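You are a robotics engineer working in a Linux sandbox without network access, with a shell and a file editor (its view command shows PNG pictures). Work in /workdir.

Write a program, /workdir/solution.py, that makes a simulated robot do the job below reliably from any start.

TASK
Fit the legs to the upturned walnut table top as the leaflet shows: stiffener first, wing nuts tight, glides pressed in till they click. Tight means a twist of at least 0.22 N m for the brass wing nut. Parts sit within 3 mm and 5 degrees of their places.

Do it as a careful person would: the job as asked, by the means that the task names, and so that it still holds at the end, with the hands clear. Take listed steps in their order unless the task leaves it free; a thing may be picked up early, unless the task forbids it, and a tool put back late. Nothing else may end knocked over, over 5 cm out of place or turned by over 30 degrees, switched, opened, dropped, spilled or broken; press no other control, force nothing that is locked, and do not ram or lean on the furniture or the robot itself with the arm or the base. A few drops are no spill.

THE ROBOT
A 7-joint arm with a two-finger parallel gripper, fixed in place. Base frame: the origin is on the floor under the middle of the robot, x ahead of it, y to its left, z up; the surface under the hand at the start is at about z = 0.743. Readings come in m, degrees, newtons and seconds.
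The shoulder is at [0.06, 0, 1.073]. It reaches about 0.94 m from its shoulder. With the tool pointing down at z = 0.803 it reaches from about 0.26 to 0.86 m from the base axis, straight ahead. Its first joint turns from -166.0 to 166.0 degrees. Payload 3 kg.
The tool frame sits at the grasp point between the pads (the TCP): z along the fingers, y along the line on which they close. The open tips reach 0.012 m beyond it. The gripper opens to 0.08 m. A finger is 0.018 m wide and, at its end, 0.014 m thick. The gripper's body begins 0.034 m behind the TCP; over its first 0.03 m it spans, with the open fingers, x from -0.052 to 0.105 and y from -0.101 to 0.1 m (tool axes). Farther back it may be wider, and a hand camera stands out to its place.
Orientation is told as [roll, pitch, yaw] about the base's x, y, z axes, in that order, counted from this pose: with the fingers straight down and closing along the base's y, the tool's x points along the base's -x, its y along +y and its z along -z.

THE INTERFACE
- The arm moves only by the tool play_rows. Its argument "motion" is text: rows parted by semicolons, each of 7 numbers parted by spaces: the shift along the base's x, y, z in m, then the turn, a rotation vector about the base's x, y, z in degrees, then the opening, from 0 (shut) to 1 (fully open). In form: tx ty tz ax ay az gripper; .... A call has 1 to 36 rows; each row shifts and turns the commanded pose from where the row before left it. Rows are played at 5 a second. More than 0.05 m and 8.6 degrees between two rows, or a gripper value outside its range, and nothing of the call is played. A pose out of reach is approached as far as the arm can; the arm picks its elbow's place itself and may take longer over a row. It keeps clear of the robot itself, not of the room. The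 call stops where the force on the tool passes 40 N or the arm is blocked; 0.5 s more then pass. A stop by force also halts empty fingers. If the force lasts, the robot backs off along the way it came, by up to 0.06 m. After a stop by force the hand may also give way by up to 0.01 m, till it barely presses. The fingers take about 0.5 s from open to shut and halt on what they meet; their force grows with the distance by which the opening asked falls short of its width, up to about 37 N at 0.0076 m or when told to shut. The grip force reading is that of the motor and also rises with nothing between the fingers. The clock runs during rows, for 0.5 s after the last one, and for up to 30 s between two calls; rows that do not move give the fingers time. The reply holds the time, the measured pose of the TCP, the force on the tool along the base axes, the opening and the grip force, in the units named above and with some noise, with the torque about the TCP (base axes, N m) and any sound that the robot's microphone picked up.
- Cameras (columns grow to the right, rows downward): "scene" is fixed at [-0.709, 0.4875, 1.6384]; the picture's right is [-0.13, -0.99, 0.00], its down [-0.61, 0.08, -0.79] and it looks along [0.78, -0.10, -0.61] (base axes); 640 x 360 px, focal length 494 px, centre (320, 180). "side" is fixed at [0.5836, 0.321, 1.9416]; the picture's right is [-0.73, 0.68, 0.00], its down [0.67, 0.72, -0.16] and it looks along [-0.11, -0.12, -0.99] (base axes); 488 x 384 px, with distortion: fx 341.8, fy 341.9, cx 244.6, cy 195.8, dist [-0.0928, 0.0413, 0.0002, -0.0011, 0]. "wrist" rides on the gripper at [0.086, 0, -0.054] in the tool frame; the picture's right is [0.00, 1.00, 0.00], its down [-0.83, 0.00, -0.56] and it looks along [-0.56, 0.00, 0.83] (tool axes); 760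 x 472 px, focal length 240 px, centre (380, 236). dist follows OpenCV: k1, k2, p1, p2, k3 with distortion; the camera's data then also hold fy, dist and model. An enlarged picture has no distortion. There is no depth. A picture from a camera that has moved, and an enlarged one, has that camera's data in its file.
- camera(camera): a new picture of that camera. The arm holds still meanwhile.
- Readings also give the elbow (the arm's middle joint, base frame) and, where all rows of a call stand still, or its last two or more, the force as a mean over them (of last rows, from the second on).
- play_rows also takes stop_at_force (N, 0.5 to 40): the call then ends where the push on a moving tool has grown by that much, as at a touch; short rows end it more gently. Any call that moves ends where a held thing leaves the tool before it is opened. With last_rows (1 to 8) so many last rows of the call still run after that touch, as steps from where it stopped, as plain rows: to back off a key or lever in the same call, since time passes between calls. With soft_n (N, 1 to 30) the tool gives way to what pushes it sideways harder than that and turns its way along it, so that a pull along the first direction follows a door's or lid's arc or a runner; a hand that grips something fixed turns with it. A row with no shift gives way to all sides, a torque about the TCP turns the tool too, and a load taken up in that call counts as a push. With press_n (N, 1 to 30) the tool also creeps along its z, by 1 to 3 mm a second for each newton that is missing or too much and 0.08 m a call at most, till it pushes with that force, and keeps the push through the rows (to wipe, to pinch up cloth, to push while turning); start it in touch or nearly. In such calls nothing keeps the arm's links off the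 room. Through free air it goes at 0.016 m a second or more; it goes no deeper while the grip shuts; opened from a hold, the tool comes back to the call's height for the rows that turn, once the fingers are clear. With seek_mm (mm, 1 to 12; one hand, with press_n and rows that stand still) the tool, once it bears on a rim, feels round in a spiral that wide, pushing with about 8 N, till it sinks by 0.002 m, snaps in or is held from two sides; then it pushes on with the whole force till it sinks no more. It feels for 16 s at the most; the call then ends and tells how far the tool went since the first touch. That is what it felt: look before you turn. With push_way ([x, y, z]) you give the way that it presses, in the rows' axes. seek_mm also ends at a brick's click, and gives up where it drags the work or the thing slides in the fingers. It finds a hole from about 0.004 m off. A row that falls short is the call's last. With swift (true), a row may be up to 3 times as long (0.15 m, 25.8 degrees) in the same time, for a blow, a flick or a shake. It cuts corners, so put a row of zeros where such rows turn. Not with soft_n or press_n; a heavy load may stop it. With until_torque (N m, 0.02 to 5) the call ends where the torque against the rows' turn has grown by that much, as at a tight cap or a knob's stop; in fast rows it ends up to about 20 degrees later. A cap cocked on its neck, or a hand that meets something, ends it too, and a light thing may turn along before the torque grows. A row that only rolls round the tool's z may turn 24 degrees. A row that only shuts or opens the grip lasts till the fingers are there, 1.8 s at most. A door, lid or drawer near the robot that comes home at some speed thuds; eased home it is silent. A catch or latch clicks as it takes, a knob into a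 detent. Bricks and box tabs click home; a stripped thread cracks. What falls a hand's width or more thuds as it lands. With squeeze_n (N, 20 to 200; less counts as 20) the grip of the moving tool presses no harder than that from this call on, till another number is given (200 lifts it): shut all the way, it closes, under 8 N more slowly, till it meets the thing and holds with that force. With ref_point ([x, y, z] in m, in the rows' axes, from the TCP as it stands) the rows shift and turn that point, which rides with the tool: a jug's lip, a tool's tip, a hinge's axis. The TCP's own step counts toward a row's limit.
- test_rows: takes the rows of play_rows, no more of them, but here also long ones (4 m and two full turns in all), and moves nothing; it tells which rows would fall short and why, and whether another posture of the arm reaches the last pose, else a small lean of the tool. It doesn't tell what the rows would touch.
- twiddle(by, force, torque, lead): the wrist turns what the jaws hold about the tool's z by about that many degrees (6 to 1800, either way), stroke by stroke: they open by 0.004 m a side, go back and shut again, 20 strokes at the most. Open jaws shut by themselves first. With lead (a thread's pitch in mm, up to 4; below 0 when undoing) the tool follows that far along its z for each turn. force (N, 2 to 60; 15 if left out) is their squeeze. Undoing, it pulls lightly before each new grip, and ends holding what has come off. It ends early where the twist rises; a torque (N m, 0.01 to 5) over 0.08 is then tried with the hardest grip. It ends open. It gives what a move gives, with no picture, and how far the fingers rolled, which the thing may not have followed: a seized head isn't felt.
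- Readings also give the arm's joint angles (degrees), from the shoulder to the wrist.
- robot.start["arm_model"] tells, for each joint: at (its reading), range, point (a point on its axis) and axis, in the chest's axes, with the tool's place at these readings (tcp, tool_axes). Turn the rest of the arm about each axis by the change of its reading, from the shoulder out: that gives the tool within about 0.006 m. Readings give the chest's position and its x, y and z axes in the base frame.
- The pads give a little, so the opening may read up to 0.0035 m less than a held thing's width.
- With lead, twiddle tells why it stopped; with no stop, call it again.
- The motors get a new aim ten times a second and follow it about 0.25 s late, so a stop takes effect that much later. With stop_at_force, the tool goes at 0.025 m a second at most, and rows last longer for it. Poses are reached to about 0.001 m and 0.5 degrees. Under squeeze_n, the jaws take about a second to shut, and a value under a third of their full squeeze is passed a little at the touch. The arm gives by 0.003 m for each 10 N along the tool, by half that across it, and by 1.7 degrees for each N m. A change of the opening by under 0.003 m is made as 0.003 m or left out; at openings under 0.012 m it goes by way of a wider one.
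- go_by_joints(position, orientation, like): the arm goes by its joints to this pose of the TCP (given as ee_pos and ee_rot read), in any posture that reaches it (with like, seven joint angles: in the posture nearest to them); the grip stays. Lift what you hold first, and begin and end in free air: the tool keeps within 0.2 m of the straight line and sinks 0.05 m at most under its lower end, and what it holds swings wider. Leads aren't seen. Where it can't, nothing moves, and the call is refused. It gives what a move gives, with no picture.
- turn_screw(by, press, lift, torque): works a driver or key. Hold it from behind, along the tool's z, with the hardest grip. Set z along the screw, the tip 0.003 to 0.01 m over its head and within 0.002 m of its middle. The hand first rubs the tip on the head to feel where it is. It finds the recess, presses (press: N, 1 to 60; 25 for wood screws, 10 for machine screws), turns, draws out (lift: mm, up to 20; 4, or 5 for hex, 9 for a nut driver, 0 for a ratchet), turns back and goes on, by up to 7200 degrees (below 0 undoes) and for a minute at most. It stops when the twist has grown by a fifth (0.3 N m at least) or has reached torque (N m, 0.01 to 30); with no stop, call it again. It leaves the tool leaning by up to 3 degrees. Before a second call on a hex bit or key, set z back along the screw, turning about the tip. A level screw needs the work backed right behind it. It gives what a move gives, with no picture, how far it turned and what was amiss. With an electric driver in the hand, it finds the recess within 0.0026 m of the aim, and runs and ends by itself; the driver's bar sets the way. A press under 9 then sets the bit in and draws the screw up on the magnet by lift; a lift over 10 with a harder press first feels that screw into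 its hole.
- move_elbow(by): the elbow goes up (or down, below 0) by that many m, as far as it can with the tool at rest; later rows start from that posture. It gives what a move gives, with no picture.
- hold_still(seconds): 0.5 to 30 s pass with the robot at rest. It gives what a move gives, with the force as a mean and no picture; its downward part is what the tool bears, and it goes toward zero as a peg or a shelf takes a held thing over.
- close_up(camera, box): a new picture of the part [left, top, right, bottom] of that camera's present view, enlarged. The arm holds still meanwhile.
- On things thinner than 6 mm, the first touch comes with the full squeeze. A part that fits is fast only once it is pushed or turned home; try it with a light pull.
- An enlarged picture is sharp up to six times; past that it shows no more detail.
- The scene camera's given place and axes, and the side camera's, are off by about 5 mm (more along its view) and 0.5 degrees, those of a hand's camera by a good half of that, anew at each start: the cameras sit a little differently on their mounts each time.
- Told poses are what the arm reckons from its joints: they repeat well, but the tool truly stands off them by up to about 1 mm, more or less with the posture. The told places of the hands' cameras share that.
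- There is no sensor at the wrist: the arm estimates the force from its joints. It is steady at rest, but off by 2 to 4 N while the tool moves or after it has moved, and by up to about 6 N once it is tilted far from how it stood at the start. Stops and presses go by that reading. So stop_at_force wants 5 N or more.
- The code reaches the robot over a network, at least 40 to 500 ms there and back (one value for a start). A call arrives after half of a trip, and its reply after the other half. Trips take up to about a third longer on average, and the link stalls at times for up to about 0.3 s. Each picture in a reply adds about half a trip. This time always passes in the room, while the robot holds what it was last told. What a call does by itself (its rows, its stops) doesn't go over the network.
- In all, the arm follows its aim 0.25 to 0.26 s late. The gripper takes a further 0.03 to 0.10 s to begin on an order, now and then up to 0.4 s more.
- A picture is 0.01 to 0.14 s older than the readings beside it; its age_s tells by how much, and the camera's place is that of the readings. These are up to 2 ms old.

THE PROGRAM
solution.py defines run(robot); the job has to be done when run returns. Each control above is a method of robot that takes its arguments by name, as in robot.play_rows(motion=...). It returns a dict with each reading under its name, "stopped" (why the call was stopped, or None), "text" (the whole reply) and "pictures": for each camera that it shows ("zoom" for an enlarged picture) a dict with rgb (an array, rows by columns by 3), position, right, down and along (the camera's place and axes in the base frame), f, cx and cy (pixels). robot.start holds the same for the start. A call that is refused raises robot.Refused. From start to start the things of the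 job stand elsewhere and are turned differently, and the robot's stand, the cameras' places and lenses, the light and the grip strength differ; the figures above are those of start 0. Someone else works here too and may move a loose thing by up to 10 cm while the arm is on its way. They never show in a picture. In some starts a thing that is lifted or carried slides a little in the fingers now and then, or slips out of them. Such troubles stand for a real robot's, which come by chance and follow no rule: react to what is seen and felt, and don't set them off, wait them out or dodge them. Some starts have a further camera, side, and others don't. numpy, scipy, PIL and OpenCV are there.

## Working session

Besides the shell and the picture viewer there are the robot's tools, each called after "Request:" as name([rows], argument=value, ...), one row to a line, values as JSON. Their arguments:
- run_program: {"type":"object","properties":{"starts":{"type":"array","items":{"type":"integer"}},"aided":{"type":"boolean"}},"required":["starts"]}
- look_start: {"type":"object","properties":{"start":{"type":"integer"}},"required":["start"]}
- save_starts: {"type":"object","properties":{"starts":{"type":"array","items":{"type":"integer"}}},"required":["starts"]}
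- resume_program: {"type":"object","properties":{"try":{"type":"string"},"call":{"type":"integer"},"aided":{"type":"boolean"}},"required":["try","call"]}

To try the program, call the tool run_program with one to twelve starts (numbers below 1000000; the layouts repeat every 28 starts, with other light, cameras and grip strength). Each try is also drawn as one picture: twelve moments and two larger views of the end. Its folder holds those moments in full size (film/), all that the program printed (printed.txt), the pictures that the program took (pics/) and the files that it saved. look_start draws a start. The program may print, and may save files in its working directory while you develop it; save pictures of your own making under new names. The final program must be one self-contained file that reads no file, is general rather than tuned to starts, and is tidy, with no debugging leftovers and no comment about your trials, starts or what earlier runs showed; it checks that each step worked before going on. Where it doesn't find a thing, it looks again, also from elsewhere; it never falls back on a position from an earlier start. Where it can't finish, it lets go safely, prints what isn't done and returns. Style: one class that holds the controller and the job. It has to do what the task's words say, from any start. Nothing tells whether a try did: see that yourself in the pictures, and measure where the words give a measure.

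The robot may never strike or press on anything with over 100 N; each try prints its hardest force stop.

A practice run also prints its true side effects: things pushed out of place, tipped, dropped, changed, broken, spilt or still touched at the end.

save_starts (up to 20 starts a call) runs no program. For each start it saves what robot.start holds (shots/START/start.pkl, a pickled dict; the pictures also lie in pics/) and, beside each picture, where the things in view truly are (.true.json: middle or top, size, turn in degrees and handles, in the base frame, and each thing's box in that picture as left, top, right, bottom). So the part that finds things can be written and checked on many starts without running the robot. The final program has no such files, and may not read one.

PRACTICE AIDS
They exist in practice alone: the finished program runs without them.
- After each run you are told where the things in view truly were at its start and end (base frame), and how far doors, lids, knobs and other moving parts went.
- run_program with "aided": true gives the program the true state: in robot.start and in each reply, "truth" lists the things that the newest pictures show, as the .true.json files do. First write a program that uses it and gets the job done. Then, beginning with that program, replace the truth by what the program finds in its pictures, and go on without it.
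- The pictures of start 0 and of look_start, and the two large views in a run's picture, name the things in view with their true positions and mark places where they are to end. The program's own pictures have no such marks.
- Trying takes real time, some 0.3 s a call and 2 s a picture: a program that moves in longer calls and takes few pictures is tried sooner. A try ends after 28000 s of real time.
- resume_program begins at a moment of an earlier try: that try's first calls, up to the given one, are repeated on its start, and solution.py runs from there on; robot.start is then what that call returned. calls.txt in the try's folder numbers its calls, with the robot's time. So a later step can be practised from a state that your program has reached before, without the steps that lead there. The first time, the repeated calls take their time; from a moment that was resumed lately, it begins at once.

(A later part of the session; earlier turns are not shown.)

Request:
run_program(starts=[118,119,120,121,122,123,124,125,126,127,128,129])

```text
start 118: the program ran to its end; ended at 1095 s after 588 calls; force stops 0; side effects: none; picture: runs/068_start118/film.png
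truly, at the start (base frame, m): steel stiffener middle [0.364, 0.218, 0.747], turned -45.0 degrees; steel leg frame middle [0.21, 0.576, 0.8], turned -42.0 degrees; steel leg frame middle [0.629, 0.22, 0.8], turned -46.0 degrees; wide washer middle [0.126, 0.599, 0.767], turned -45.0 degrees; wide washer middle [0.169, 0.642, 0.767], turned -45.0 degrees; wide washer middle [0.211, 0.684, 0.767], turned -45.0 degrees; wide washer middle [0.254, 0.726, 0.767], turned -45.0 degrees; brass wing nut middle [0.638, 0.07, 0.75], turned 82.0 degrees; white glide middle [0.121, 0.78, 0.75], turned 24.0 degrees; brass wing nut middle [0.696, 0.0, 0.75], turned -103.0 degrees; white glide middle [0.036, 0.719, 0.75], turned 155.0 degrees; brass wing nut middle [0.777, 0.357, 0.75], turned -103.0 degrees; white glide middle [0.35, 0.727, 0.75], turned -137.0 degrees; brass wing nut middle [0.763, 0.256, 0.75], turned -136.0 degrees; white glide middle [0.29, 0.799, 0.75], turned -36.0 degrees
truly, at the end (base frame, m): steel stiffener middle [0.441, 0.406, 0.764], turned -45.0 degrees; steel leg frame middle [0.337, 0.508, 0.831], turned -45.0 degrees; steel leg frame middle [0.542, 0.303, 0.831], turned -45.0 degrees; wide washer middle [0.514, 0.276, 0.776], turned -16.0 degrees; wide washer middle [0.309, 0.481, 0.776], turned -15.0 degrees; wide washer middle [0.366, 0.537, 0.776], turned -15.0 degrees; wide washer middle [0.571, 0.332, 0.776], turned -31.0 degrees; brass wing nut middle [0.514, 0.276, 0.787], turned 44.0 degrees; white glide middle [0.452, 0.215, 0.892], turned 9.0 degrees; brass wing nut middle [0.571, 0.332, 0.787], turned -124.0 degrees; white glide middle [0.248, 0.419, 0.892], turned -175.0 degrees; brass wing nut middle [0.309, 0.481, 0.787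], turned -32.0 degrees; white glide middle [0.427, 0.597, 0.892], turned -62.0 degrees; brass wing nut middle [0.366, 0.538, 0.787], turned -45.0 degrees; white glide middle [0.631, 0.392, 0.892], turned -51.0 degrees; walnut table top middle [0.44, 0.407, 0.766], turned -45.0 degrees
The legs are fitted.

start 119: the program ran to its end; ended at 1317 s after 622 calls; force stops 0; side effects: none; picture: runs/068_start119/film.png
truly, at the start (base frame, m): steel stiffener middle [0.723, 0.308, 0.747], turned -43.0 degrees; steel leg frame middle [0.185, 0.61, 0.8], turned -43.0 degrees; steel leg frame middle [0.572, 0.188, 0.8], turned -46.0 degrees; wide washer middle [0.071, 0.602, 0.767], turned -45.0 degrees; wide washer middle [0.114, 0.644, 0.767], turned -45.0 degrees; wide washer middle [0.157, 0.686, 0.767], turned -45.0 degrees; wide washer middle [0.199, 0.728, 0.767], turned -45.0 degrees; brass wing nut middle [0.641, 0.037, 0.75], turned -99.0 degrees; white glide middle [-0.017, 0.756, 0.75], turned -102.0 degrees; brass wing nut middle [0.367, 0.156, 0.75], turned 102.0 degrees; white glide middle [0.002, 0.563, 0.75], turned 12.0 degrees; brass wing nut middle [0.614, -0.048, 0.75], turned -164.0 degrees; white glide middle [0.053, 0.494, 0.75], turned -51.0 degrees; brass wing nut middle [0.657, 0.168, 0.75], turned -138.0 degrees; white glide middle [0.225, 0.837, 0.75], turned -16.0 degrees; walnut table top middle [0.368, 0.41, 0.766], turned -45.0 degrees
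truly, at the end (base frame, m): steel stiffener middle [0.367, 0.41, 0.764], turned -45.0 degrees; steel leg frame middle [0.264, 0.512, 0.831], turned -45.0 degrees; steel leg frame middle [0.47, 0.306, 0.831], turned -45.0 degrees; wide washer middle [0.442, 0.279, 0.776], turned -39.0 degrees; wide washer middle [0.237, 0.484, 0.776], turned -16.0 degrees; wide washer middle [0.294, 0.541, 0.776], turned 75.0 degrees; wide washer middle [0.499, 0.335, 0.776], turned -16.0 degrees; brass wing nut middle [0.442, 0.279, 0.787], turned -126.0 degrees; white glide middle [0.381, 0.216, 0.892], turned -132.0 degrees; brass wing nut middle [0.237, 0.484, 0.787], turned 59.0 degrees; white glide middle [0.559, 0.395, 0.892], turned -49.0 degrees; brass wing nut middle [0.499, 0.335, 0.787], turned -139.0 degrees; white glide middle [0.175, 0.423, 0.892], turned -51.0 degrees; brass wing nut middle [0.294, 0.541, 0.787], turned -135.0 degrees; white glide middle [0.354, 0.601, 0.892], turned -151.0 degrees; walnut table top middle [0.368, 0.41, 0.766], turned -45.0 degrees
Setback: the part has slipped out of the fingers
Setback: the part is no longer where it was
The legs are fitted.

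start 120: the program ran to its end; ended at 1163 s after 606 calls; force stops 0; side effects: none; picture: runs/068_start120/film.png
truly, at the start (base frame, m): steel stiffener middle [0.872, 0.094, 0.747], turned -140.0 degrees; steel leg frame middle [0.32, 0.609, 0.8], turned -44.0 degrees; steel leg frame middle [0.655, 0.185, 0.8], turned -42.0 degrees; wide washer middle [0.161, 0.56, 0.767], turned -45.0 degrees; wide washer middle [0.204, 0.602, 0.767], turned -45.0 degrees; wide washer middle [0.246, 0.645, 0.767], turned -45.0 degrees; wide washer middle [0.288, 0.687, 0.767], turned -45.0 degrees; brass wing nut middle [0.615, 0.048, 0.75], turned 71.0 degrees; white glide middle [0.063, 0.557, 0.75], turned 40.0 degrees; brass wing nut middle [0.69, 0.05, 0.75], turned -36.0 degrees; white glide middle [0.154, 0.785, 0.75], turned -119.0 degrees; brass wing nut middle [0.903, 0.23, 0.75], turned -75.0 degrees; white glide middle [0.211, 0.758, 0.75], turned 86.0 degrees; brass wing nut middle [0.745, -0.076, 0.75], turned 23.0 degrees; white glide middle [0.332, 0.748, 0.75], turned -102.0 degrees; fittings holder middle [0.205, 0.643, 0.753], turned -45.0 degrees
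truly, at the end (base frame, m): steel stiffener middle [0.473, 0.375, 0.764], turned -45.0 degrees; steel leg frame middle [0.372, 0.478, 0.831], turned -45.0 degrees; steel leg frame middle [0.575, 0.273, 0.831], turned -45.0 degrees; wide washer middle [0.548, 0.244, 0.776], turned -15.0 degrees; wide washer middle [0.343, 0.449, 0.776], turned -15.0 degrees; wide washer middle [0.399, 0.505, 0.776], turned -15.0 degrees; wide washer middle [0.604, 0.3, 0.776], turned -45.0 degrees; brass wing nut middle [0.343, 0.449, 0.787], turned 66.0 degrees; white glide middle [0.283, 0.389, 0.892], turned 25.0 degrees; brass wing nut middle [0.4, 0.506, 0.787], turned 38.0 degrees; white glide middle [0.486, 0.184, 0.892], turned -149.0 degrees; brass wing nut middle [0.548, 0.244, 0.787], turned 120.0 degrees; white glide middle [0.665, 0.361, 0.892], turned -10.0 degrees; brass wing nut middle [0.605, 0.301, 0.787], turned 42.0 degrees; white glide middle [0.46, 0.568, 0.892], turned -26.0 degrees; walnut table top middle [0.474, 0.375, 0.766], turned -45.0 degrees
Setback: the part is no longer where it was
The legs are fitted.

start 121: the program ran to its end; ended at 1429 s after 661 calls; force stops 0; side effects: none; picture: runs/068_start121/film.png
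truly, at the start (base frame, m): steel stiffener middle [0.569, -0.309, 0.747], turned -2.0 degrees; steel leg frame middle [0.6, 0.292, 0.8], turned -92.0 degrees; steel leg frame middle [0.66, -0.24, 0.8], turned -94.0 degrees; wide washer middle [0.539, 0.402, 0.767], turned -89.0 degrees; wide washer middle [0.599, 0.403, 0.767], turned -89.0 degrees; wide washer middle [0.659, 0.404, 0.767], turned -89.0 degrees; wide washer middle [0.719, 0.405, 0.767], turned -89.0 degrees; brass wing nut middle [0.753, -0.386, 0.75], turned -131.0 degrees; white glide middle [0.432, 0.403, 0.75], turned 158.0 degrees; brass wing nut middle [0.547, -0.381, 0.75], turned 170.0 degrees; white glide middle [0.428, 0.301, 0.75], turned -91.0 degrees; brass wing nut middle [0.664, -0.363, 0.75], turned 105.0 degrees; white glide middle [0.448, 0.53, 0.75], turned -18.0 degrees; brass wing nut middle [0.423, -0.423, 0.75], turned -172.0 degrees; white glide middle [0.855, 0.355, 0.75], turned -73.0 degrees; walnut table top middle [0.6, 0.03, 0.766], turned -90.0 degrees
truly, at the end (base frame, m): steel stiffener middle [0.599, 0.031, 0.764], turned 90.0 degrees; steel leg frame middle [0.598, 0.176, 0.831], turned -90.0 degrees; steel leg frame middle [0.601, -0.114, 0.831], turned -89.0 degrees; wide washer middle [0.56, 0.175, 0.776], turned 134.0 degrees; wide washer middle [0.559, -0.115, 0.776], turned -59.0 degrees; wide washer middle [0.64, 0.175, 0.776], turned -59.0 degrees; wide washer middle [0.64, -0.115, 0.776], turned -59.0 degrees; brass wing nut middle [0.64, -0.115, 0.787], turned -81.0 degrees; white glide middle [0.727, -0.113, 0.892], turned 171.0 degrees; brass wing nut middle [0.639, 0.175, 0.787], turned -179.0 degrees; white glide middle [0.472, 0.176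, 0.892], turned -76.0 degrees; brass wing nut middle [0.559, 0.175, 0.787], turned 115.0 degrees; white glide middle [0.475, -0.115, 0.892], turned -18.0 degrees; brass wing nut middle [0.56, -0.115, 0.787], turned -150.0 degrees; white glide middle [0.724, 0.175, 0.892], turned 166.0 degrees; walnut table top middle [0.6, 0.03, 0.766], turned -90.0 degrees
Setback: the part isn't in its seat
Setback: the fingers haven't got hold of the part
Setback: the part has slipped out of the fingers
The legs are fitted.

start 122: the program ran to its end; ended at 1161 s after 588 calls; force stops 0; side effects: none; picture: runs/068_start122/film.png
truly, at the start (base frame, m): steel stiffener middle [0.553, 0.127, 0.747], turned 44.0 degrees; steel leg frame middle [0.143, 0.552, 0.8], turned -46.0 degrees; steel leg frame middle [0.615, 0.267, 0.8], turned -43.0 degrees; wide washer middle [0.03, 0.561, 0.767], turned -46.0 degrees; wide washer middle [0.073, 0.603, 0.767], turned -46.0 degrees; wide washer middle [0.116, 0.645, 0.767], turned -46.0 degrees; wide washer middle [0.159, 0.686, 0.767], turned -46.0 degrees; brass wing nut middle [0.589, 0.041, 0.75], turned 161.0 degrees; white glide middle [0.04, 0.816, 0.75], turned -112.0 degrees; brass wing nut middle [0.621, 0.123, 0.75], turned 28.0 degrees; white glide middle [-0.027, 0.718, 0.75], turned 70.0 degrees; brass wing nut middle [0.518, -0.008, 0.75], turned 105.0 degrees; white glide middle [0.353, 0.76, 0.75], turned 154.0 degrees; brass wing nut middle [0.713, 0.217, 0.75], turned 64.0 degrees; white glide middle [0.017, 0.437, 0.75], turned 43.0 degrees; walnut table top middle [0.332, 0.375, 0.766], turned -45.0 degrees
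truly, at the end (base frame, m): steel stiffener middle [0.333, 0.374, 0.764], turned 135.0 degrees; steel leg frame middle [0.23, 0.477, 0.831], turned -45.0 degrees; steel leg frame middle [0.435, 0.271, 0.831], turned -45.0 degrees; wide washer middle [0.407, 0.243, 0.776], turned -1.0 degrees; wide washer middle [0.203, 0.449, 0.776], turned -76.0 degrees; wide washer middle [0.26, 0.505, 0.776], turned 74.0 degrees; wide washer middle [0.464, 0.299, 0.776], turned -16.0 degrees; brass wing nut middle [0.407, 0.243, 0.787], turned -135.0 degrees; white glide middle [0.345, 0.182, 0.892], turned -67.0 degrees; brass wing nut middle [0.203, 0.449, 0.787], turned 47.0 degrees; white glide middle [0.524, 0.359, 0.892], turned 40.0 degrees; brass wing nut middle [0.464, 0.299, 0.787], turned 43.0 degrees; white glide middle [0.32, 0.565, 0.892], turned -87.0 degrees; brass wing nut middle [0.26, 0.505, 0.787], turned 142.0 degrees; white glide middle [0.14, 0.388, 0.892], turned 42.0 degrees; walnut table top middle [0.333, 0.374, 0.766], turned -45.0 degrees
The legs are fitted.

start 123: the program ran to its end; ended at 1177 s after 603 calls; force stops 0; side effects: none; picture: runs/068_start123/film.png
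truly, at the start (base frame, m): steel stiffener middle [0.691, 0.235, 0.747], turned 45.0 degrees; steel leg frame middle [0.25, 0.686, 0.8], turned -43.0 degrees; steel leg frame middle [0.584, 0.246, 0.8], turned -40.0 degrees; wide washer middle [0.126, 0.666, 0.767], turned -45.0 degrees; wide washer middle [0.168, 0.708, 0.767], turned -45.0 degrees; wide washer middle [0.211, 0.751, 0.767], turned -45.0 degrees; wide washer middle [0.253, 0.793, 0.767], turned -45.0 degrees; brass wing nut middle [0.672, 0.033, 0.75], turned -172.0 degrees; white glide middle [0.297, 0.837, 0.75], turned -138.0 degrees; brass wing nut middle [0.81, 0.235, 0.75], turned 12.0 degrees; white glide middle [0.004, 0.785, 0.75], turned -133.0 degrees; brass wing nut middle [0.791, 0.179, 0.75], turned -70.0 degrees; white glide middle [0.038, 0.641, 0.75], turned 40.0 degrees; brass wing nut middle [0.634, 0.089, 0.75], turned 127.0 degrees; white glide middle [0.062, 0.577, 0.75], turned -178.0 degrees; fittings holder middle [0.17, 0.749, 0.753], turned -45.0 degrees
truly, at the end (base frame, m): steel stiffener middle [0.439, 0.48, 0.764], turned 135.0 degrees; steel leg frame middle [0.337, 0.583, 0.831], turned -45.0 degrees; steel leg frame middle [0.54, 0.378, 0.831], turned -45.0 degrees; wide washer middle [0.513, 0.349, 0.776], turned -15.0 degrees; wide washer middle [0.307, 0.555, 0.776], turned -15.0 degrees; wide washer middle [0.365, 0.611, 0.776], turned -30.0 degrees; wide washer middle [0.57, 0.406, 0.776], turned -16.0 degrees; brass wing nut middle [0.569, 0.406, 0.787], turned -137.0 degrees; white glide middle [0.427, 0.672, 0.892], turned -94.0 degrees; brass wing nut middle [0.364, 0.611, 0.787], turned 59.0 degrees; white glide middle [0.45, 0.289, 0.892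], turned -130.0 degrees; brass wing nut middle [0.513, 0.35, 0.787], turned -42.0 degrees; white glide middle [0.629, 0.467, 0.892], turned -5.0 degrees; brass wing nut middle [0.308, 0.555, 0.787], turned 65.0 degrees; white glide middle [0.248, 0.494, 0.892], turned -164.0 degrees; walnut table top middle [0.438, 0.481, 0.766], turned -45.0 degrees
The legs are fitted.

start 124: the program ran to its end; ended at 1348 s after 610 calls; force stops 0; side effects: none; picture: runs/068_start124/film.png
truly, at the start (base frame, m): steel stiffener middle [0.707, -0.323, 0.747], turned 171.0 degrees; steel leg frame middle [0.461, 0.34, 0.8], turned -90.0 degrees; steel leg frame middle [0.5, -0.188, 0.8], turned -88.0 degrees; wide washer middle [0.404, 0.42, 0.767], turned -91.0 degrees; wide washer middle [0.464, 0.419, 0.767], turned -91.0 degrees; wide washer middle [0.524, 0.419, 0.767], turned -91.0 degrees; wide washer middle [0.584, 0.418, 0.767], turned -91.0 degrees; brass wing nut middle [0.521, -0.256, 0.75], turned 54.0 degrees; white glide middle [0.684, 0.572, 0.75], turned -79.0 degrees; brass wing nut middle [0.553, -0.396, 0.75], turned -144.0 degrees; white glide middle [0.678, 0.355, 0.75], turned 16.0 degrees; brass wing nut middle [0.345, -0.282, 0.75], turned 107.0 degrees; white glide middle [0.369, 0.561, 0.75], turned 145.0 degrees; brass wing nut middle [0.708, -0.116, 0.75], turned 162.0 degrees; white glide middle [0.527, 0.558, 0.75], turned -105.0 degrees; walnut table top middle [0.5, 0.08, 0.766], turned -90.0 degrees
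truly, at the end (base frame, m): steel stiffener middle [0.5, 0.08, 0.764], turned -90.0 degrees; steel leg frame middle [0.5, 0.226, 0.831], turned -89.0 degrees; steel leg frame middle [0.499, -0.066, 0.831], turned -90.0 degrees; wide washer middle [0.459, -0.065, 0.776], turned -60.0 degrees; wide washer middle [0.46, 0.225, 0.776], turned -45.0 degrees; wide washer middle [0.539, 0.226, 0.776], turned 43.0 degrees; wide washer middle [0.54, -0.065, 0.776], turned -60.0 degrees; brass wing nut middle [0.54, 0.225, 0.787], turned 119.0 degrees; white glide middle [0.373, -0.066, 0.892], turned 11.0 degrees; brass wing nut middle [0.54, -0.065, 0.787], turned -63.0 degrees; white glide middle [0.626, 0.227, 0.892], turned 31.0 degrees; brass wing nut middle [0.46, -0.065, 0.787], turned -166.0 degrees; white glide middle [0.374, 0.224, 0.892], turned 160.0 degrees; brass wing nut middle [0.46, 0.225, 0.787], turned 166.0 degrees; white glide middle [0.625, -0.065, 0.892], turned -84.0 degrees; walnut table top middle [0.5, 0.08, 0.766], turned -90.0 degrees
Setback: the part has slipped out of the fingers
The legs are fitted.

start 125: the program ran to its end; ended at 1349 s after 670 calls; force stops 0; side effects: none; picture: runs/068_start125/film.png
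truly, at the start (base frame, m): steel stiffener middle [0.645, 0.127, 0.747], turned 46.0 degrees; steel leg frame middle [0.2, 0.542, 0.8], turned -45.0 degrees; steel leg frame middle [0.696, 0.283, 0.8], turned 136.0 degrees; wide washer middle [0.065, 0.528, 0.767], turned -48.0 degrees; wide washer middle [0.11, 0.567, 0.767], turned -48.0 degrees; wide washer middle [0.155, 0.607, 0.767], turned -48.0 degrees; wide washer middle [0.2, 0.647, 0.767], turned -48.0 degrees; brass wing nut middle [0.641, -0.105, 0.75], turned -83.0 degrees; white glide middle [-0.003, 0.669, 0.75], turned -62.0 degrees; brass wing nut middle [0.488, 0.082, 0.75], turned 21.0 degrees; white glide middle [0.026, 0.461, 0.75], turned 53.0 degrees; brass wing nut middle [0.714, -0.012, 0.75], turned 107.0 degrees; white glide middle [0.346, 0.768, 0.75], turned 82.0 degrees; brass wing nut middle [0.831, 0.172, 0.75], turned 110.0 degrees; white glide middle [-0.073, 0.605, 0.75], turned -15.0 degrees; fittings holder middle [0.114, 0.608, 0.753], turned -48.0 degrees
truly, at the end (base frame, m): steel stiffener middle [0.368, 0.339, 0.764], turned 135.0 degrees; steel leg frame middle [0.265, 0.441, 0.831], turned -45.0 degrees; steel leg frame middle [0.469, 0.236, 0.831], turned -45.0 degrees; wide washer middle [0.442, 0.208, 0.776], turned -168.0 degrees; wide washer middle [0.237, 0.413, 0.776], turned -18.0 degrees; wide washer middle [0.293, 0.47, 0.776], turned 86.0 degrees; wide washer middle [0.498, 0.265, 0.776], turned -4.0 degrees; brass wing nut middle [0.498, 0.265, 0.787], turned 157.0 degrees; white glide middle [0.381, 0.147, 0.892], turned -55.0 degrees; brass wing nut middle [0.237, 0.414, 0.787], turned 53.0 degrees; white glide middle [0.176, 0.352, 0.892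], turned 53.0 degrees; brass wing nut middle [0.442, 0.209, 0.787], turned 56.0 degrees; white glide middle [0.354, 0.53, 0.892], turned 7.0 degrees; brass wing nut middle [0.294, 0.47, 0.787], turned 132.0 degrees; white glide middle [0.558, 0.326, 0.892], turned -44.0 degrees; walnut table top middle [0.368, 0.34, 0.766], turned -45.0 degrees
Setback: the part is no longer where it was
The legs are fitted.

start 126: the program ran to its end; ended at 1232 s after 597 calls; force stops 0; side effects: none; picture: runs/068_start126/film.png
truly, at the start (base frame, m): steel stiffener middle [0.798, -0.326, 0.747], turned -37.0 degrees; steel leg frame middle [0.5, 0.345, 0.8], turned -91.0 degrees; steel leg frame middle [0.461, -0.215, 0.8], turned -86.0 degrees; wide washer middle [0.43, 0.462, 0.767], turned -91.0 degrees; wide washer middle [0.49, 0.461, 0.767], turned -91.0 degrees; wide washer middle [0.55, 0.46, 0.767], turned -91.0 degrees; wide washer middle [0.61, 0.46, 0.767], turned -91.0 degrees; brass wing nut middle [0.532, -0.291, 0.75], turned 10.0 degrees; white glide middle [0.685, 0.537, 0.75], turned -64.0 degrees; brass wing nut middle [0.334, -0.327, 0.75], turned 75.0 degrees; white glide middle [0.69, 0.424, 0.75], turned 168.0 degrees; brass wing nut middle [0.447, -0.382, 0.75], turned -13.0 degrees; white glide middle [0.34, 0.555, 0.75], turned 76.0 degrees; brass wing nut middle [0.72, -0.094, 0.75], turned 101.0 degrees; white glide middle [0.363, 0.447, 0.75], turned 21.0 degrees
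truly, at the end (base frame, m): steel stiffener middle [0.494, 0.077, 0.764], turned 88.0 degrees; steel leg frame middle [0.497, 0.221, 0.831], turned -92.0 degrees; steel leg frame middle [0.49, -0.068, 0.831], turned -92.0 degrees; wide washer middle [0.458, 0.222, 0.776], turned 148.0 degrees; wide washer middle [0.451, -0.067, 0.776], turned 133.0 degrees; wide washer middle [0.538, 0.22, 0.776], turned 28.0 degrees; wide washer middle [0.531, -0.07, 0.776], turned -62.0 degrees; brass wing nut middle [0.538, 0.22, 0.787], turned 94.0 degrees; white glide middle [0.616, -0.072, 0.892], turned -96.0 degrees; brass wing nut middle [0.451, -0.067, 0.787], turned 101.0 degrees; white glide middle [0.623, 0.218, 0.892], turned -134.0 degrees; brass wing nut middle [0.531, -0.07, 0.787], turned 105.0 degrees; white glide middle [0.364, -0.065, 0.892], turned 15.0 degrees; brass wing nut middle [0.458, 0.222, 0.787], turned -164.0 degrees; white glide middle [0.371, 0.224, 0.892], turned 64.0 degrees; walnut table top middle [0.494, 0.076, 0.766], turned -92.0 degrees
Setback: stopped in row 9: the held thing left the tool; the commanded pose is now the measured one
The legs are fitted.

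start 127: the program ran to its end; ended at 1147 s after 579 calls; force stops 0; side effects: none; picture: runs/068_start127/film.png
truly, at the start (base frame, m): steel stiffener middle [0.615, 0.165, 0.747], turned 49.0 degrees; steel leg frame middle [0.162, 0.598, 0.8], turned -49.0 degrees; steel leg frame middle [0.623, 0.293, 0.8], turned 138.0 degrees; wide washer middle [-0.016, 0.617, 0.767], turned -58.0 degrees; wide washer middle [0.035, 0.649, 0.767], turned -58.0 degrees; wide washer middle [0.085, 0.681, 0.767], turned -58.0 degrees; wide washer middle [0.136, 0.714, 0.767], turned -58.0 degrees; brass wing nut middle [0.641, 0.001, 0.75], turned 78.0 degrees; white glide middle [0.336, 0.755, 0.75], turned -76.0 degrees; brass wing nut middle [0.742, 0.296, 0.75], turned 139.0 degrees; white glide middle [0.117, 0.4, 0.75], turned -46.0 degrees; brass wing nut middle [0.438, 0.136, 0.75], turned 145.0 degrees; white glide middle [0.2, 0.764, 0.75], turned -57.0 degrees; brass wing nut middle [0.516, 0.146, 0.75], turned -68.0 degrees; white glide middle [0.267, 0.764, 0.75], turned 65.0 degrees; fittings holder middle [0.045, 0.689, 0.753], turned -58.0 degrees
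truly, at the end (base frame, m): steel stiffener middle [0.368, 0.41, 0.764], turned 135.0 degrees; steel leg frame middle [0.264, 0.512, 0.831], turned -45.0 degrees; steel leg frame middle [0.469, 0.306, 0.831], turned -45.0 degrees; wide washer middle [0.498, 0.335, 0.776], turned -164.0 degrees; wide washer middle [0.441, 0.279, 0.776], turned -169.0 degrees; wide washer middle [0.236, 0.484, 0.776], turned -163.0 degrees; wide washer middle [0.294, 0.541, 0.776], turned 77.0 degrees; brass wing nut middle [0.498, 0.335, 0.787], turned 123.0 degrees; white glide middle [0.354, 0.6, 0.892], turned 14.0 degrees; brass wing nut middle [0.441, 0.279, 0.787], turned 60.0 degrees; white glide middle [0.175, 0.423, 0.892], turned -60.0 degrees; brass wing nut middle [0.237, 0.484, 0.787], turned 145.0 degrees; white glide middle [0.38, 0.217, 0.892], turned -87.0 degrees; brass wing nut middle [0.293, 0.541, 0.787], turned -5.0 degrees; white glide middle [0.558, 0.395, 0.892], turned 35.0 degrees; walnut table top middle [0.367, 0.41, 0.766], turned -45.0 degrees
Setback: the part is no longer where it was
The legs are fitted.

start 128: the program ran to its end; ended at 1194 s after 629 calls; force stops 0; side effects: none; picture: runs/068_start128/film.png
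truly, at the start (base frame, m): steel stiffener middle [0.647, 0.207, 0.747], turned 53.0 degrees; steel leg frame middle [0.164, 0.57, 0.8], turned -48.0 degrees; steel leg frame middle [0.565, 0.226, 0.8], turned -44.0 degrees; wide washer middle [0.072, 0.592, 0.767], turned -44.0 degrees; wide washer middle [0.114, 0.635, 0.767], turned -44.0 degrees; wide washer middle [0.156, 0.678, 0.767], turned -44.0 degrees; wide washer middle [0.198, 0.721, 0.767], turned -44.0 degrees; brass wing nut middle [0.536, 0.012, 0.75], turned -7.0 degrees; white glide middle [0.085, 0.814, 0.75], turned -177.0 degrees; brass wing nut middle [0.654, 0.066, 0.75], turned -10.0 degrees; white glide middle [0.003, 0.541, 0.75], turned -157.0 degrees; brass wing nut middle [0.717, 0.194, 0.75], turned 56.0 degrees; white glide middle [0.288, 0.77, 0.75], turned -113.0 degrees; brass wing nut middle [0.508, 0.062, 0.75], turned 18.0 degrees; white glide middle [0.019, 0.747, 0.75], turned -11.0 degrees; fittings holder middle [0.115, 0.676, 0.753], turned -44.0 degrees
truly, at the end (base frame, m): steel stiffener middle [0.373, 0.388, 0.764], turned 137.0 degrees; steel leg frame middle [0.267, 0.487, 0.831], turned -44.0 degrees; steel leg frame middle [0.478, 0.288, 0.831], turned -44.0 degrees; wide washer middle [0.451, 0.259, 0.776], turned -177.0 degrees; wide washer middle [0.241, 0.458, 0.776], turned -13.0 degrees; wide washer middle [0.296, 0.517, 0.776], turned 77.0 degrees; wide washer middle [0.506, 0.318, 0.776], turned -14.0 degrees; brass wing nut middle [0.451, 0.259, 0.787], turned 58.0 degrees; white glide middle [0.564, 0.38, 0.892], turned -176.0 degrees; brass wing nut middle [0.506, 0.317, 0.787], turned 34.0 degrees; white glide middle [0.18, 0.396, 0.892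], turned -140.0 degrees; brass wing nut middle [0.296, 0.517, 0.787], turned 145.0 degrees; white glide middle [0.354, 0.579, 0.892], turned -66.0 degrees; brass wing nut middle [0.241, 0.459, 0.787], turned 64.0 degrees; white glide middle [0.391, 0.197, 0.892], turned -40.0 degrees; walnut table top middle [0.373, 0.388, 0.766], turned -43.0 degrees
Setback: the part has slipped out of the fingers
Setback: stopped in row 9: the held thing left the tool; the commanded pose is now the measured one
The legs are fitted.

start 129: the program ran to its end; ended at 1186 s after 599 calls; force stops 1, the hardest at 40 N; side effects: none; picture: runs/068_start129/film.png
truly, at the start (base frame, m): steel stiffener middle [0.653, 0.03, 0.747], turned 37.0 degrees; steel leg frame middle [0.127, 0.542, 0.8], turned 126.0 degrees; steel leg frame middle [0.527, 0.168, 0.8], turned -44.0 degrees; wide washer middle [0.02, 0.56, 0.767], turned -45.0 degrees; wide washer middle [0.062, 0.602, 0.767], turned -45.0 degrees; wide washer middle [0.105, 0.645, 0.767], turned -45.0 degrees; wide washer middle [0.147, 0.687, 0.767], turned -45.0 degrees; brass wing nut middle [0.435, 0.013, 0.75], turned 171.0 degrees; white glide middle [0.26, 0.683, 0.75], turned 36.0 degrees; brass wing nut middle [0.591, 0.09, 0.75], turned -54.0 degrees; white glide middle [-0.053, 0.666, 0.75], turned -159.0 degrees; brass wing nut middle [0.723, 0.208, 0.75], turned 128.0 degrees; white glide middle [0.298, 0.759, 0.75], turned -151.0 degrees; brass wing nut middle [0.538, 0.054, 0.75], turned 169.0 degrees; white glide middle [0.191, 0.762, 0.75], turned -132.0 degrees; walnut table top middle [0.332, 0.375, 0.766], turned -45.0 degrees
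truly, at the end (base frame, m): steel stiffener middle [0.332, 0.374, 0.764], turned 135.0 degrees; steel leg frame middle [0.229, 0.476, 0.831], turned 135.0 degrees; steel leg frame middle [0.434, 0.271, 0.831], turned -45.0 degrees; wide washer middle [0.406, 0.243, 0.776], turned -165.0 degrees; wide washer middle [0.202, 0.448, 0.776], turned -15.0 degrees; wide washer middle [0.259, 0.505, 0.776], turned 74.0 degrees; wide washer middle [0.463, 0.3, 0.776], turned -15.0 degrees; brass wing nut middle [0.202, 0.449, 0.787], turned -118.0 degrees; white glide middle [0.319, 0.565, 0.892], turned 81.0 degrees; brass wing nut middle [0.258, 0.505, 0.787], turned 34.0 degrees; white glide middle [0.14, 0.387, 0.892], turned -129.0 degrees; brass wing nut middle [0.463, 0.3, 0.787], turned 140.0 degrees; white glide middle [0.523, 0.36, 0.892], turned 179.0 degrees; brass wing nut middle [0.406, 0.243, 0.787], turned -128.0 degrees; white glide middle [0.345, 0.182, 0.892], turned -87.0 degrees; walnut table top middle [0.332, 0.374, 0.766], turned -45.0 degrees
Setback: the part has slipped out of the fingers
The legs are fitted.
```

```bash
cd /workdir && cmp solution.py runs/068_start118/solution.py && echo same; cp solution.py /tmp/final_068.py; python3 - <<'EOF'
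import cv2,numpy as np
ims=[]
for s in range(118,130):
    im=cv2.imread(f'/workdir/runs/068_start{s}/film.png')
    import glob
    f=sorted(glob.glob(f'/workdir/runs/068_start{s}/film/*.png'))[-1]
    a=cv2.resize(cv2.imread(f),(480,270),interpolation=cv2.INTER_AREA)
    cv2.putText(a,str(s),(8,24),0,0.8,(0,255,255),2); ims.append(a)
cv2.imwrite('/tmp/end068.png',np.vstack([np.hstack(ims[k:k+3]) for k in range(0,12,3)]))
EOF
python3 - <<'EOF'
import numpy as np
# top x,y,yaw ; stiffener ; frames ; washers ; nuts ; glides  (true end places told by the run)
D={118:((.44,.407,-45),[(.441,.406)],[(.337,.508),(.542,.303)],[(.514,.276),(.309,.481),(.366,.537),(.571,.332),(.366,.538)],[(.452,.215),(.248,.419),(.427,.597),(.631,.392)]),
119:((.368,.41,-45),[(.367,.41)],[(.264,.512),(.47,.306)],[(.442,.279),(.237,.484),(.294,.541),(.499,.335)],[(.381,.216),(.559,.395),(.175,.423),(.354,.601)]),
120:((.474,.375,-45),[(.473,.375)],[(.372,.478),(.575,.273)],[(.548,.244),(.343,.449),(.399,.505),(.604,.3),(.4,.506),(.605,.301)],[(.283,.389),(.486,.184),(.665,.361),(.46,.568)]),
121:((.6,.03,-90),[(.599,.031)],[(.598,.176),(.601,-.114)],[(.56,.175),(.559,-.115),(.64,.175),(.64,-.115),(.639,.175)],[(.727,-.113),(.472,.176),(.475,-.115),(.724,.175)]),
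122:((.333,.374,-45),[(.333,.374)],[(.23,.477),(.435,.271)],[(.407,.243),(.203,.449),(.26,.505),(.464,.299)],[(.345,.182),(.524,.359),(.32,.565),(.14,.388)]),
123:((.438,.481,-45),[(.439,.48)],[(.337,.583),(.54,.378)],[(.513,.349),(.307,.555),(.365,.611),(.57,.406)],[(.427,.672),(.45,.289),(.629,.467),(.248,.494)]),
124:((.5,.08,-90),[(.5,.08)],[(.5,.226),(.499,-.066)],[(.459,-.065),(.46,.225),(.539,.226),(.54,-.065)],[(.373,-.066),(.626,.227),(.374,.224),(.625,-.065)]),
125:((.368,.34,-45),[(.368,.339)],[(.265,.441),(.469,.236)],[(.442,.208),(.237,.413),(.293,.47),(.498,.265)],[(.381,.147),(.176,.352),(.354,.53),(.558,.326)]),
126:((.494,.076,-91.6),[(.494,.077)],[(.497,.221),(.49,-.068)],[(.458,.222),(.451,-.067),(.538,.22),(.531,-.07)],[(.616,-.072),(.623,.218),(.364,-.065),(.371,.224)]),
127:((.367,.41,-45),[(.368,.41)],[(.264,.512),(.469,.306)],[(.498,.335),(.441,.279),(.236,.484),(.294,.541)],[(.354,.6),(.175,.423),(.38,.217),(.558,.395)]),
128:((.373,.388,-43.4),[(.373,.388)],[(.267,.487),(.478,.288)],[(.451,.259),(.241,.458),(.296,.517),(.506,.318)],[(.564,.38),(.18,.396),(.354,.579),(.391,.197)]),
129:((.332,.374,-45),[(.332,.374)],[(.229,.476),(.434,.271)],[(.406,.243),(.202,.448),(.259,.505),(.463,.3)],[(.319,.565),(.14,.387),(.523,.36),(.345,.182)])}
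for s,(t,*G) in D.items():
    a=np.radians(t[2]); R=np.array([[np.cos(a),-np.sin(a)],[np.sin(a),np.cos(a)]])
    print(s,[round(1e3*max(np.linalg.norm(np.abs((np.array(p)-t[:2])@R)-h) for p in g),1) for g,h in zip(G,[(0,0),(.145,0),(.145,.04),(.145,.126)])])
EOF
```

```text
same
118 [np.float64(1.4), np.float64(1.6), np.float64(0.9), np.float64(1.7)]
119 [np.float64(1.0), np.float64(1.6), np.float64(0.8), np.float64(2.4)]
120 [np.float64(1.0), np.float64(1.6), np.float64(1.1), np.float64(1.6)]
121 [np.float64(1.4), np.float64(2.2), np.float64(1.0), np.float64(2.2)]
122 [np.float64(0.0), np.float64(0.7), np.float64(1.3), np.float64(1.7)]
123 [np.float64(1.4), np.float64(1.6), np.float64(1.5), np.float64(2.5)]
124 [np.float64(0.0), np.float64(1.4), np.float64(1.4), np.float64(2.0)]
125 [np.float64(1.0), np.float64(2.1), np.float64(1.3), np.float64(1.7)]
126 [np.float64(1.0), np.float64(1.1), np.float64(1.3), np.float64(1.2)]
127 [np.float64(1.0), np.float64(1.6), np.float64(1.3), np.float64(1.7)]
128 [np.float64(0.0), np.float64(0.9), np.float64(1.0), np.float64(1.1)]
129 [np.float64(0.0), np.float64(0.7), np.float64(1.3), np.float64(0.8)]
```

View /tmp/end068.png

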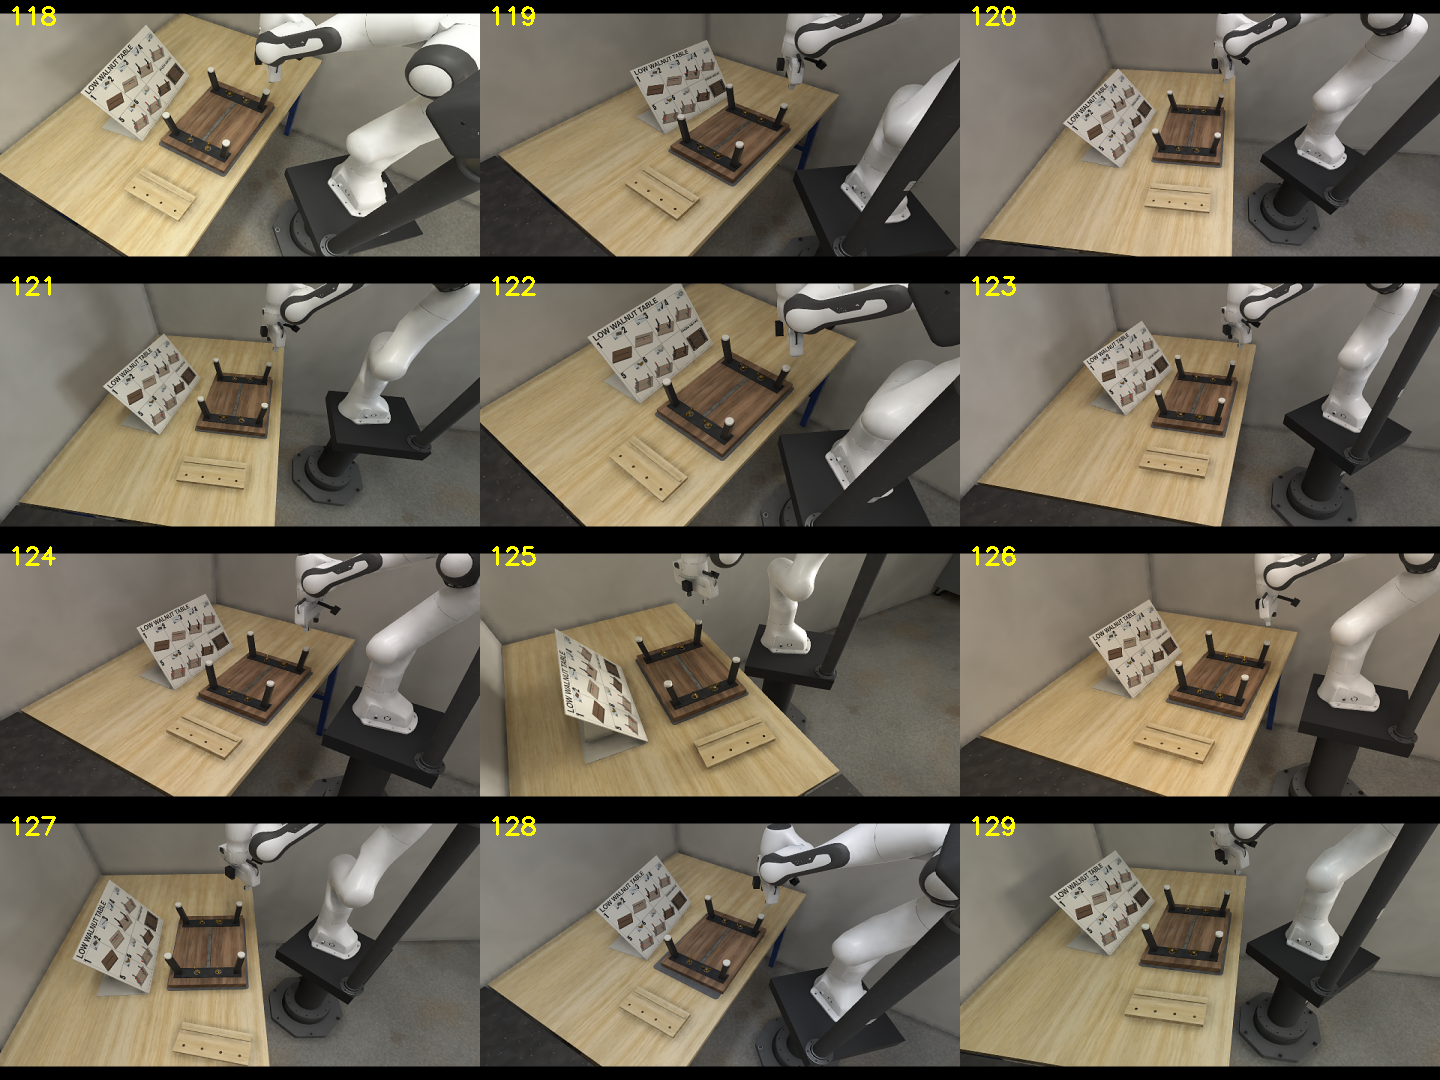

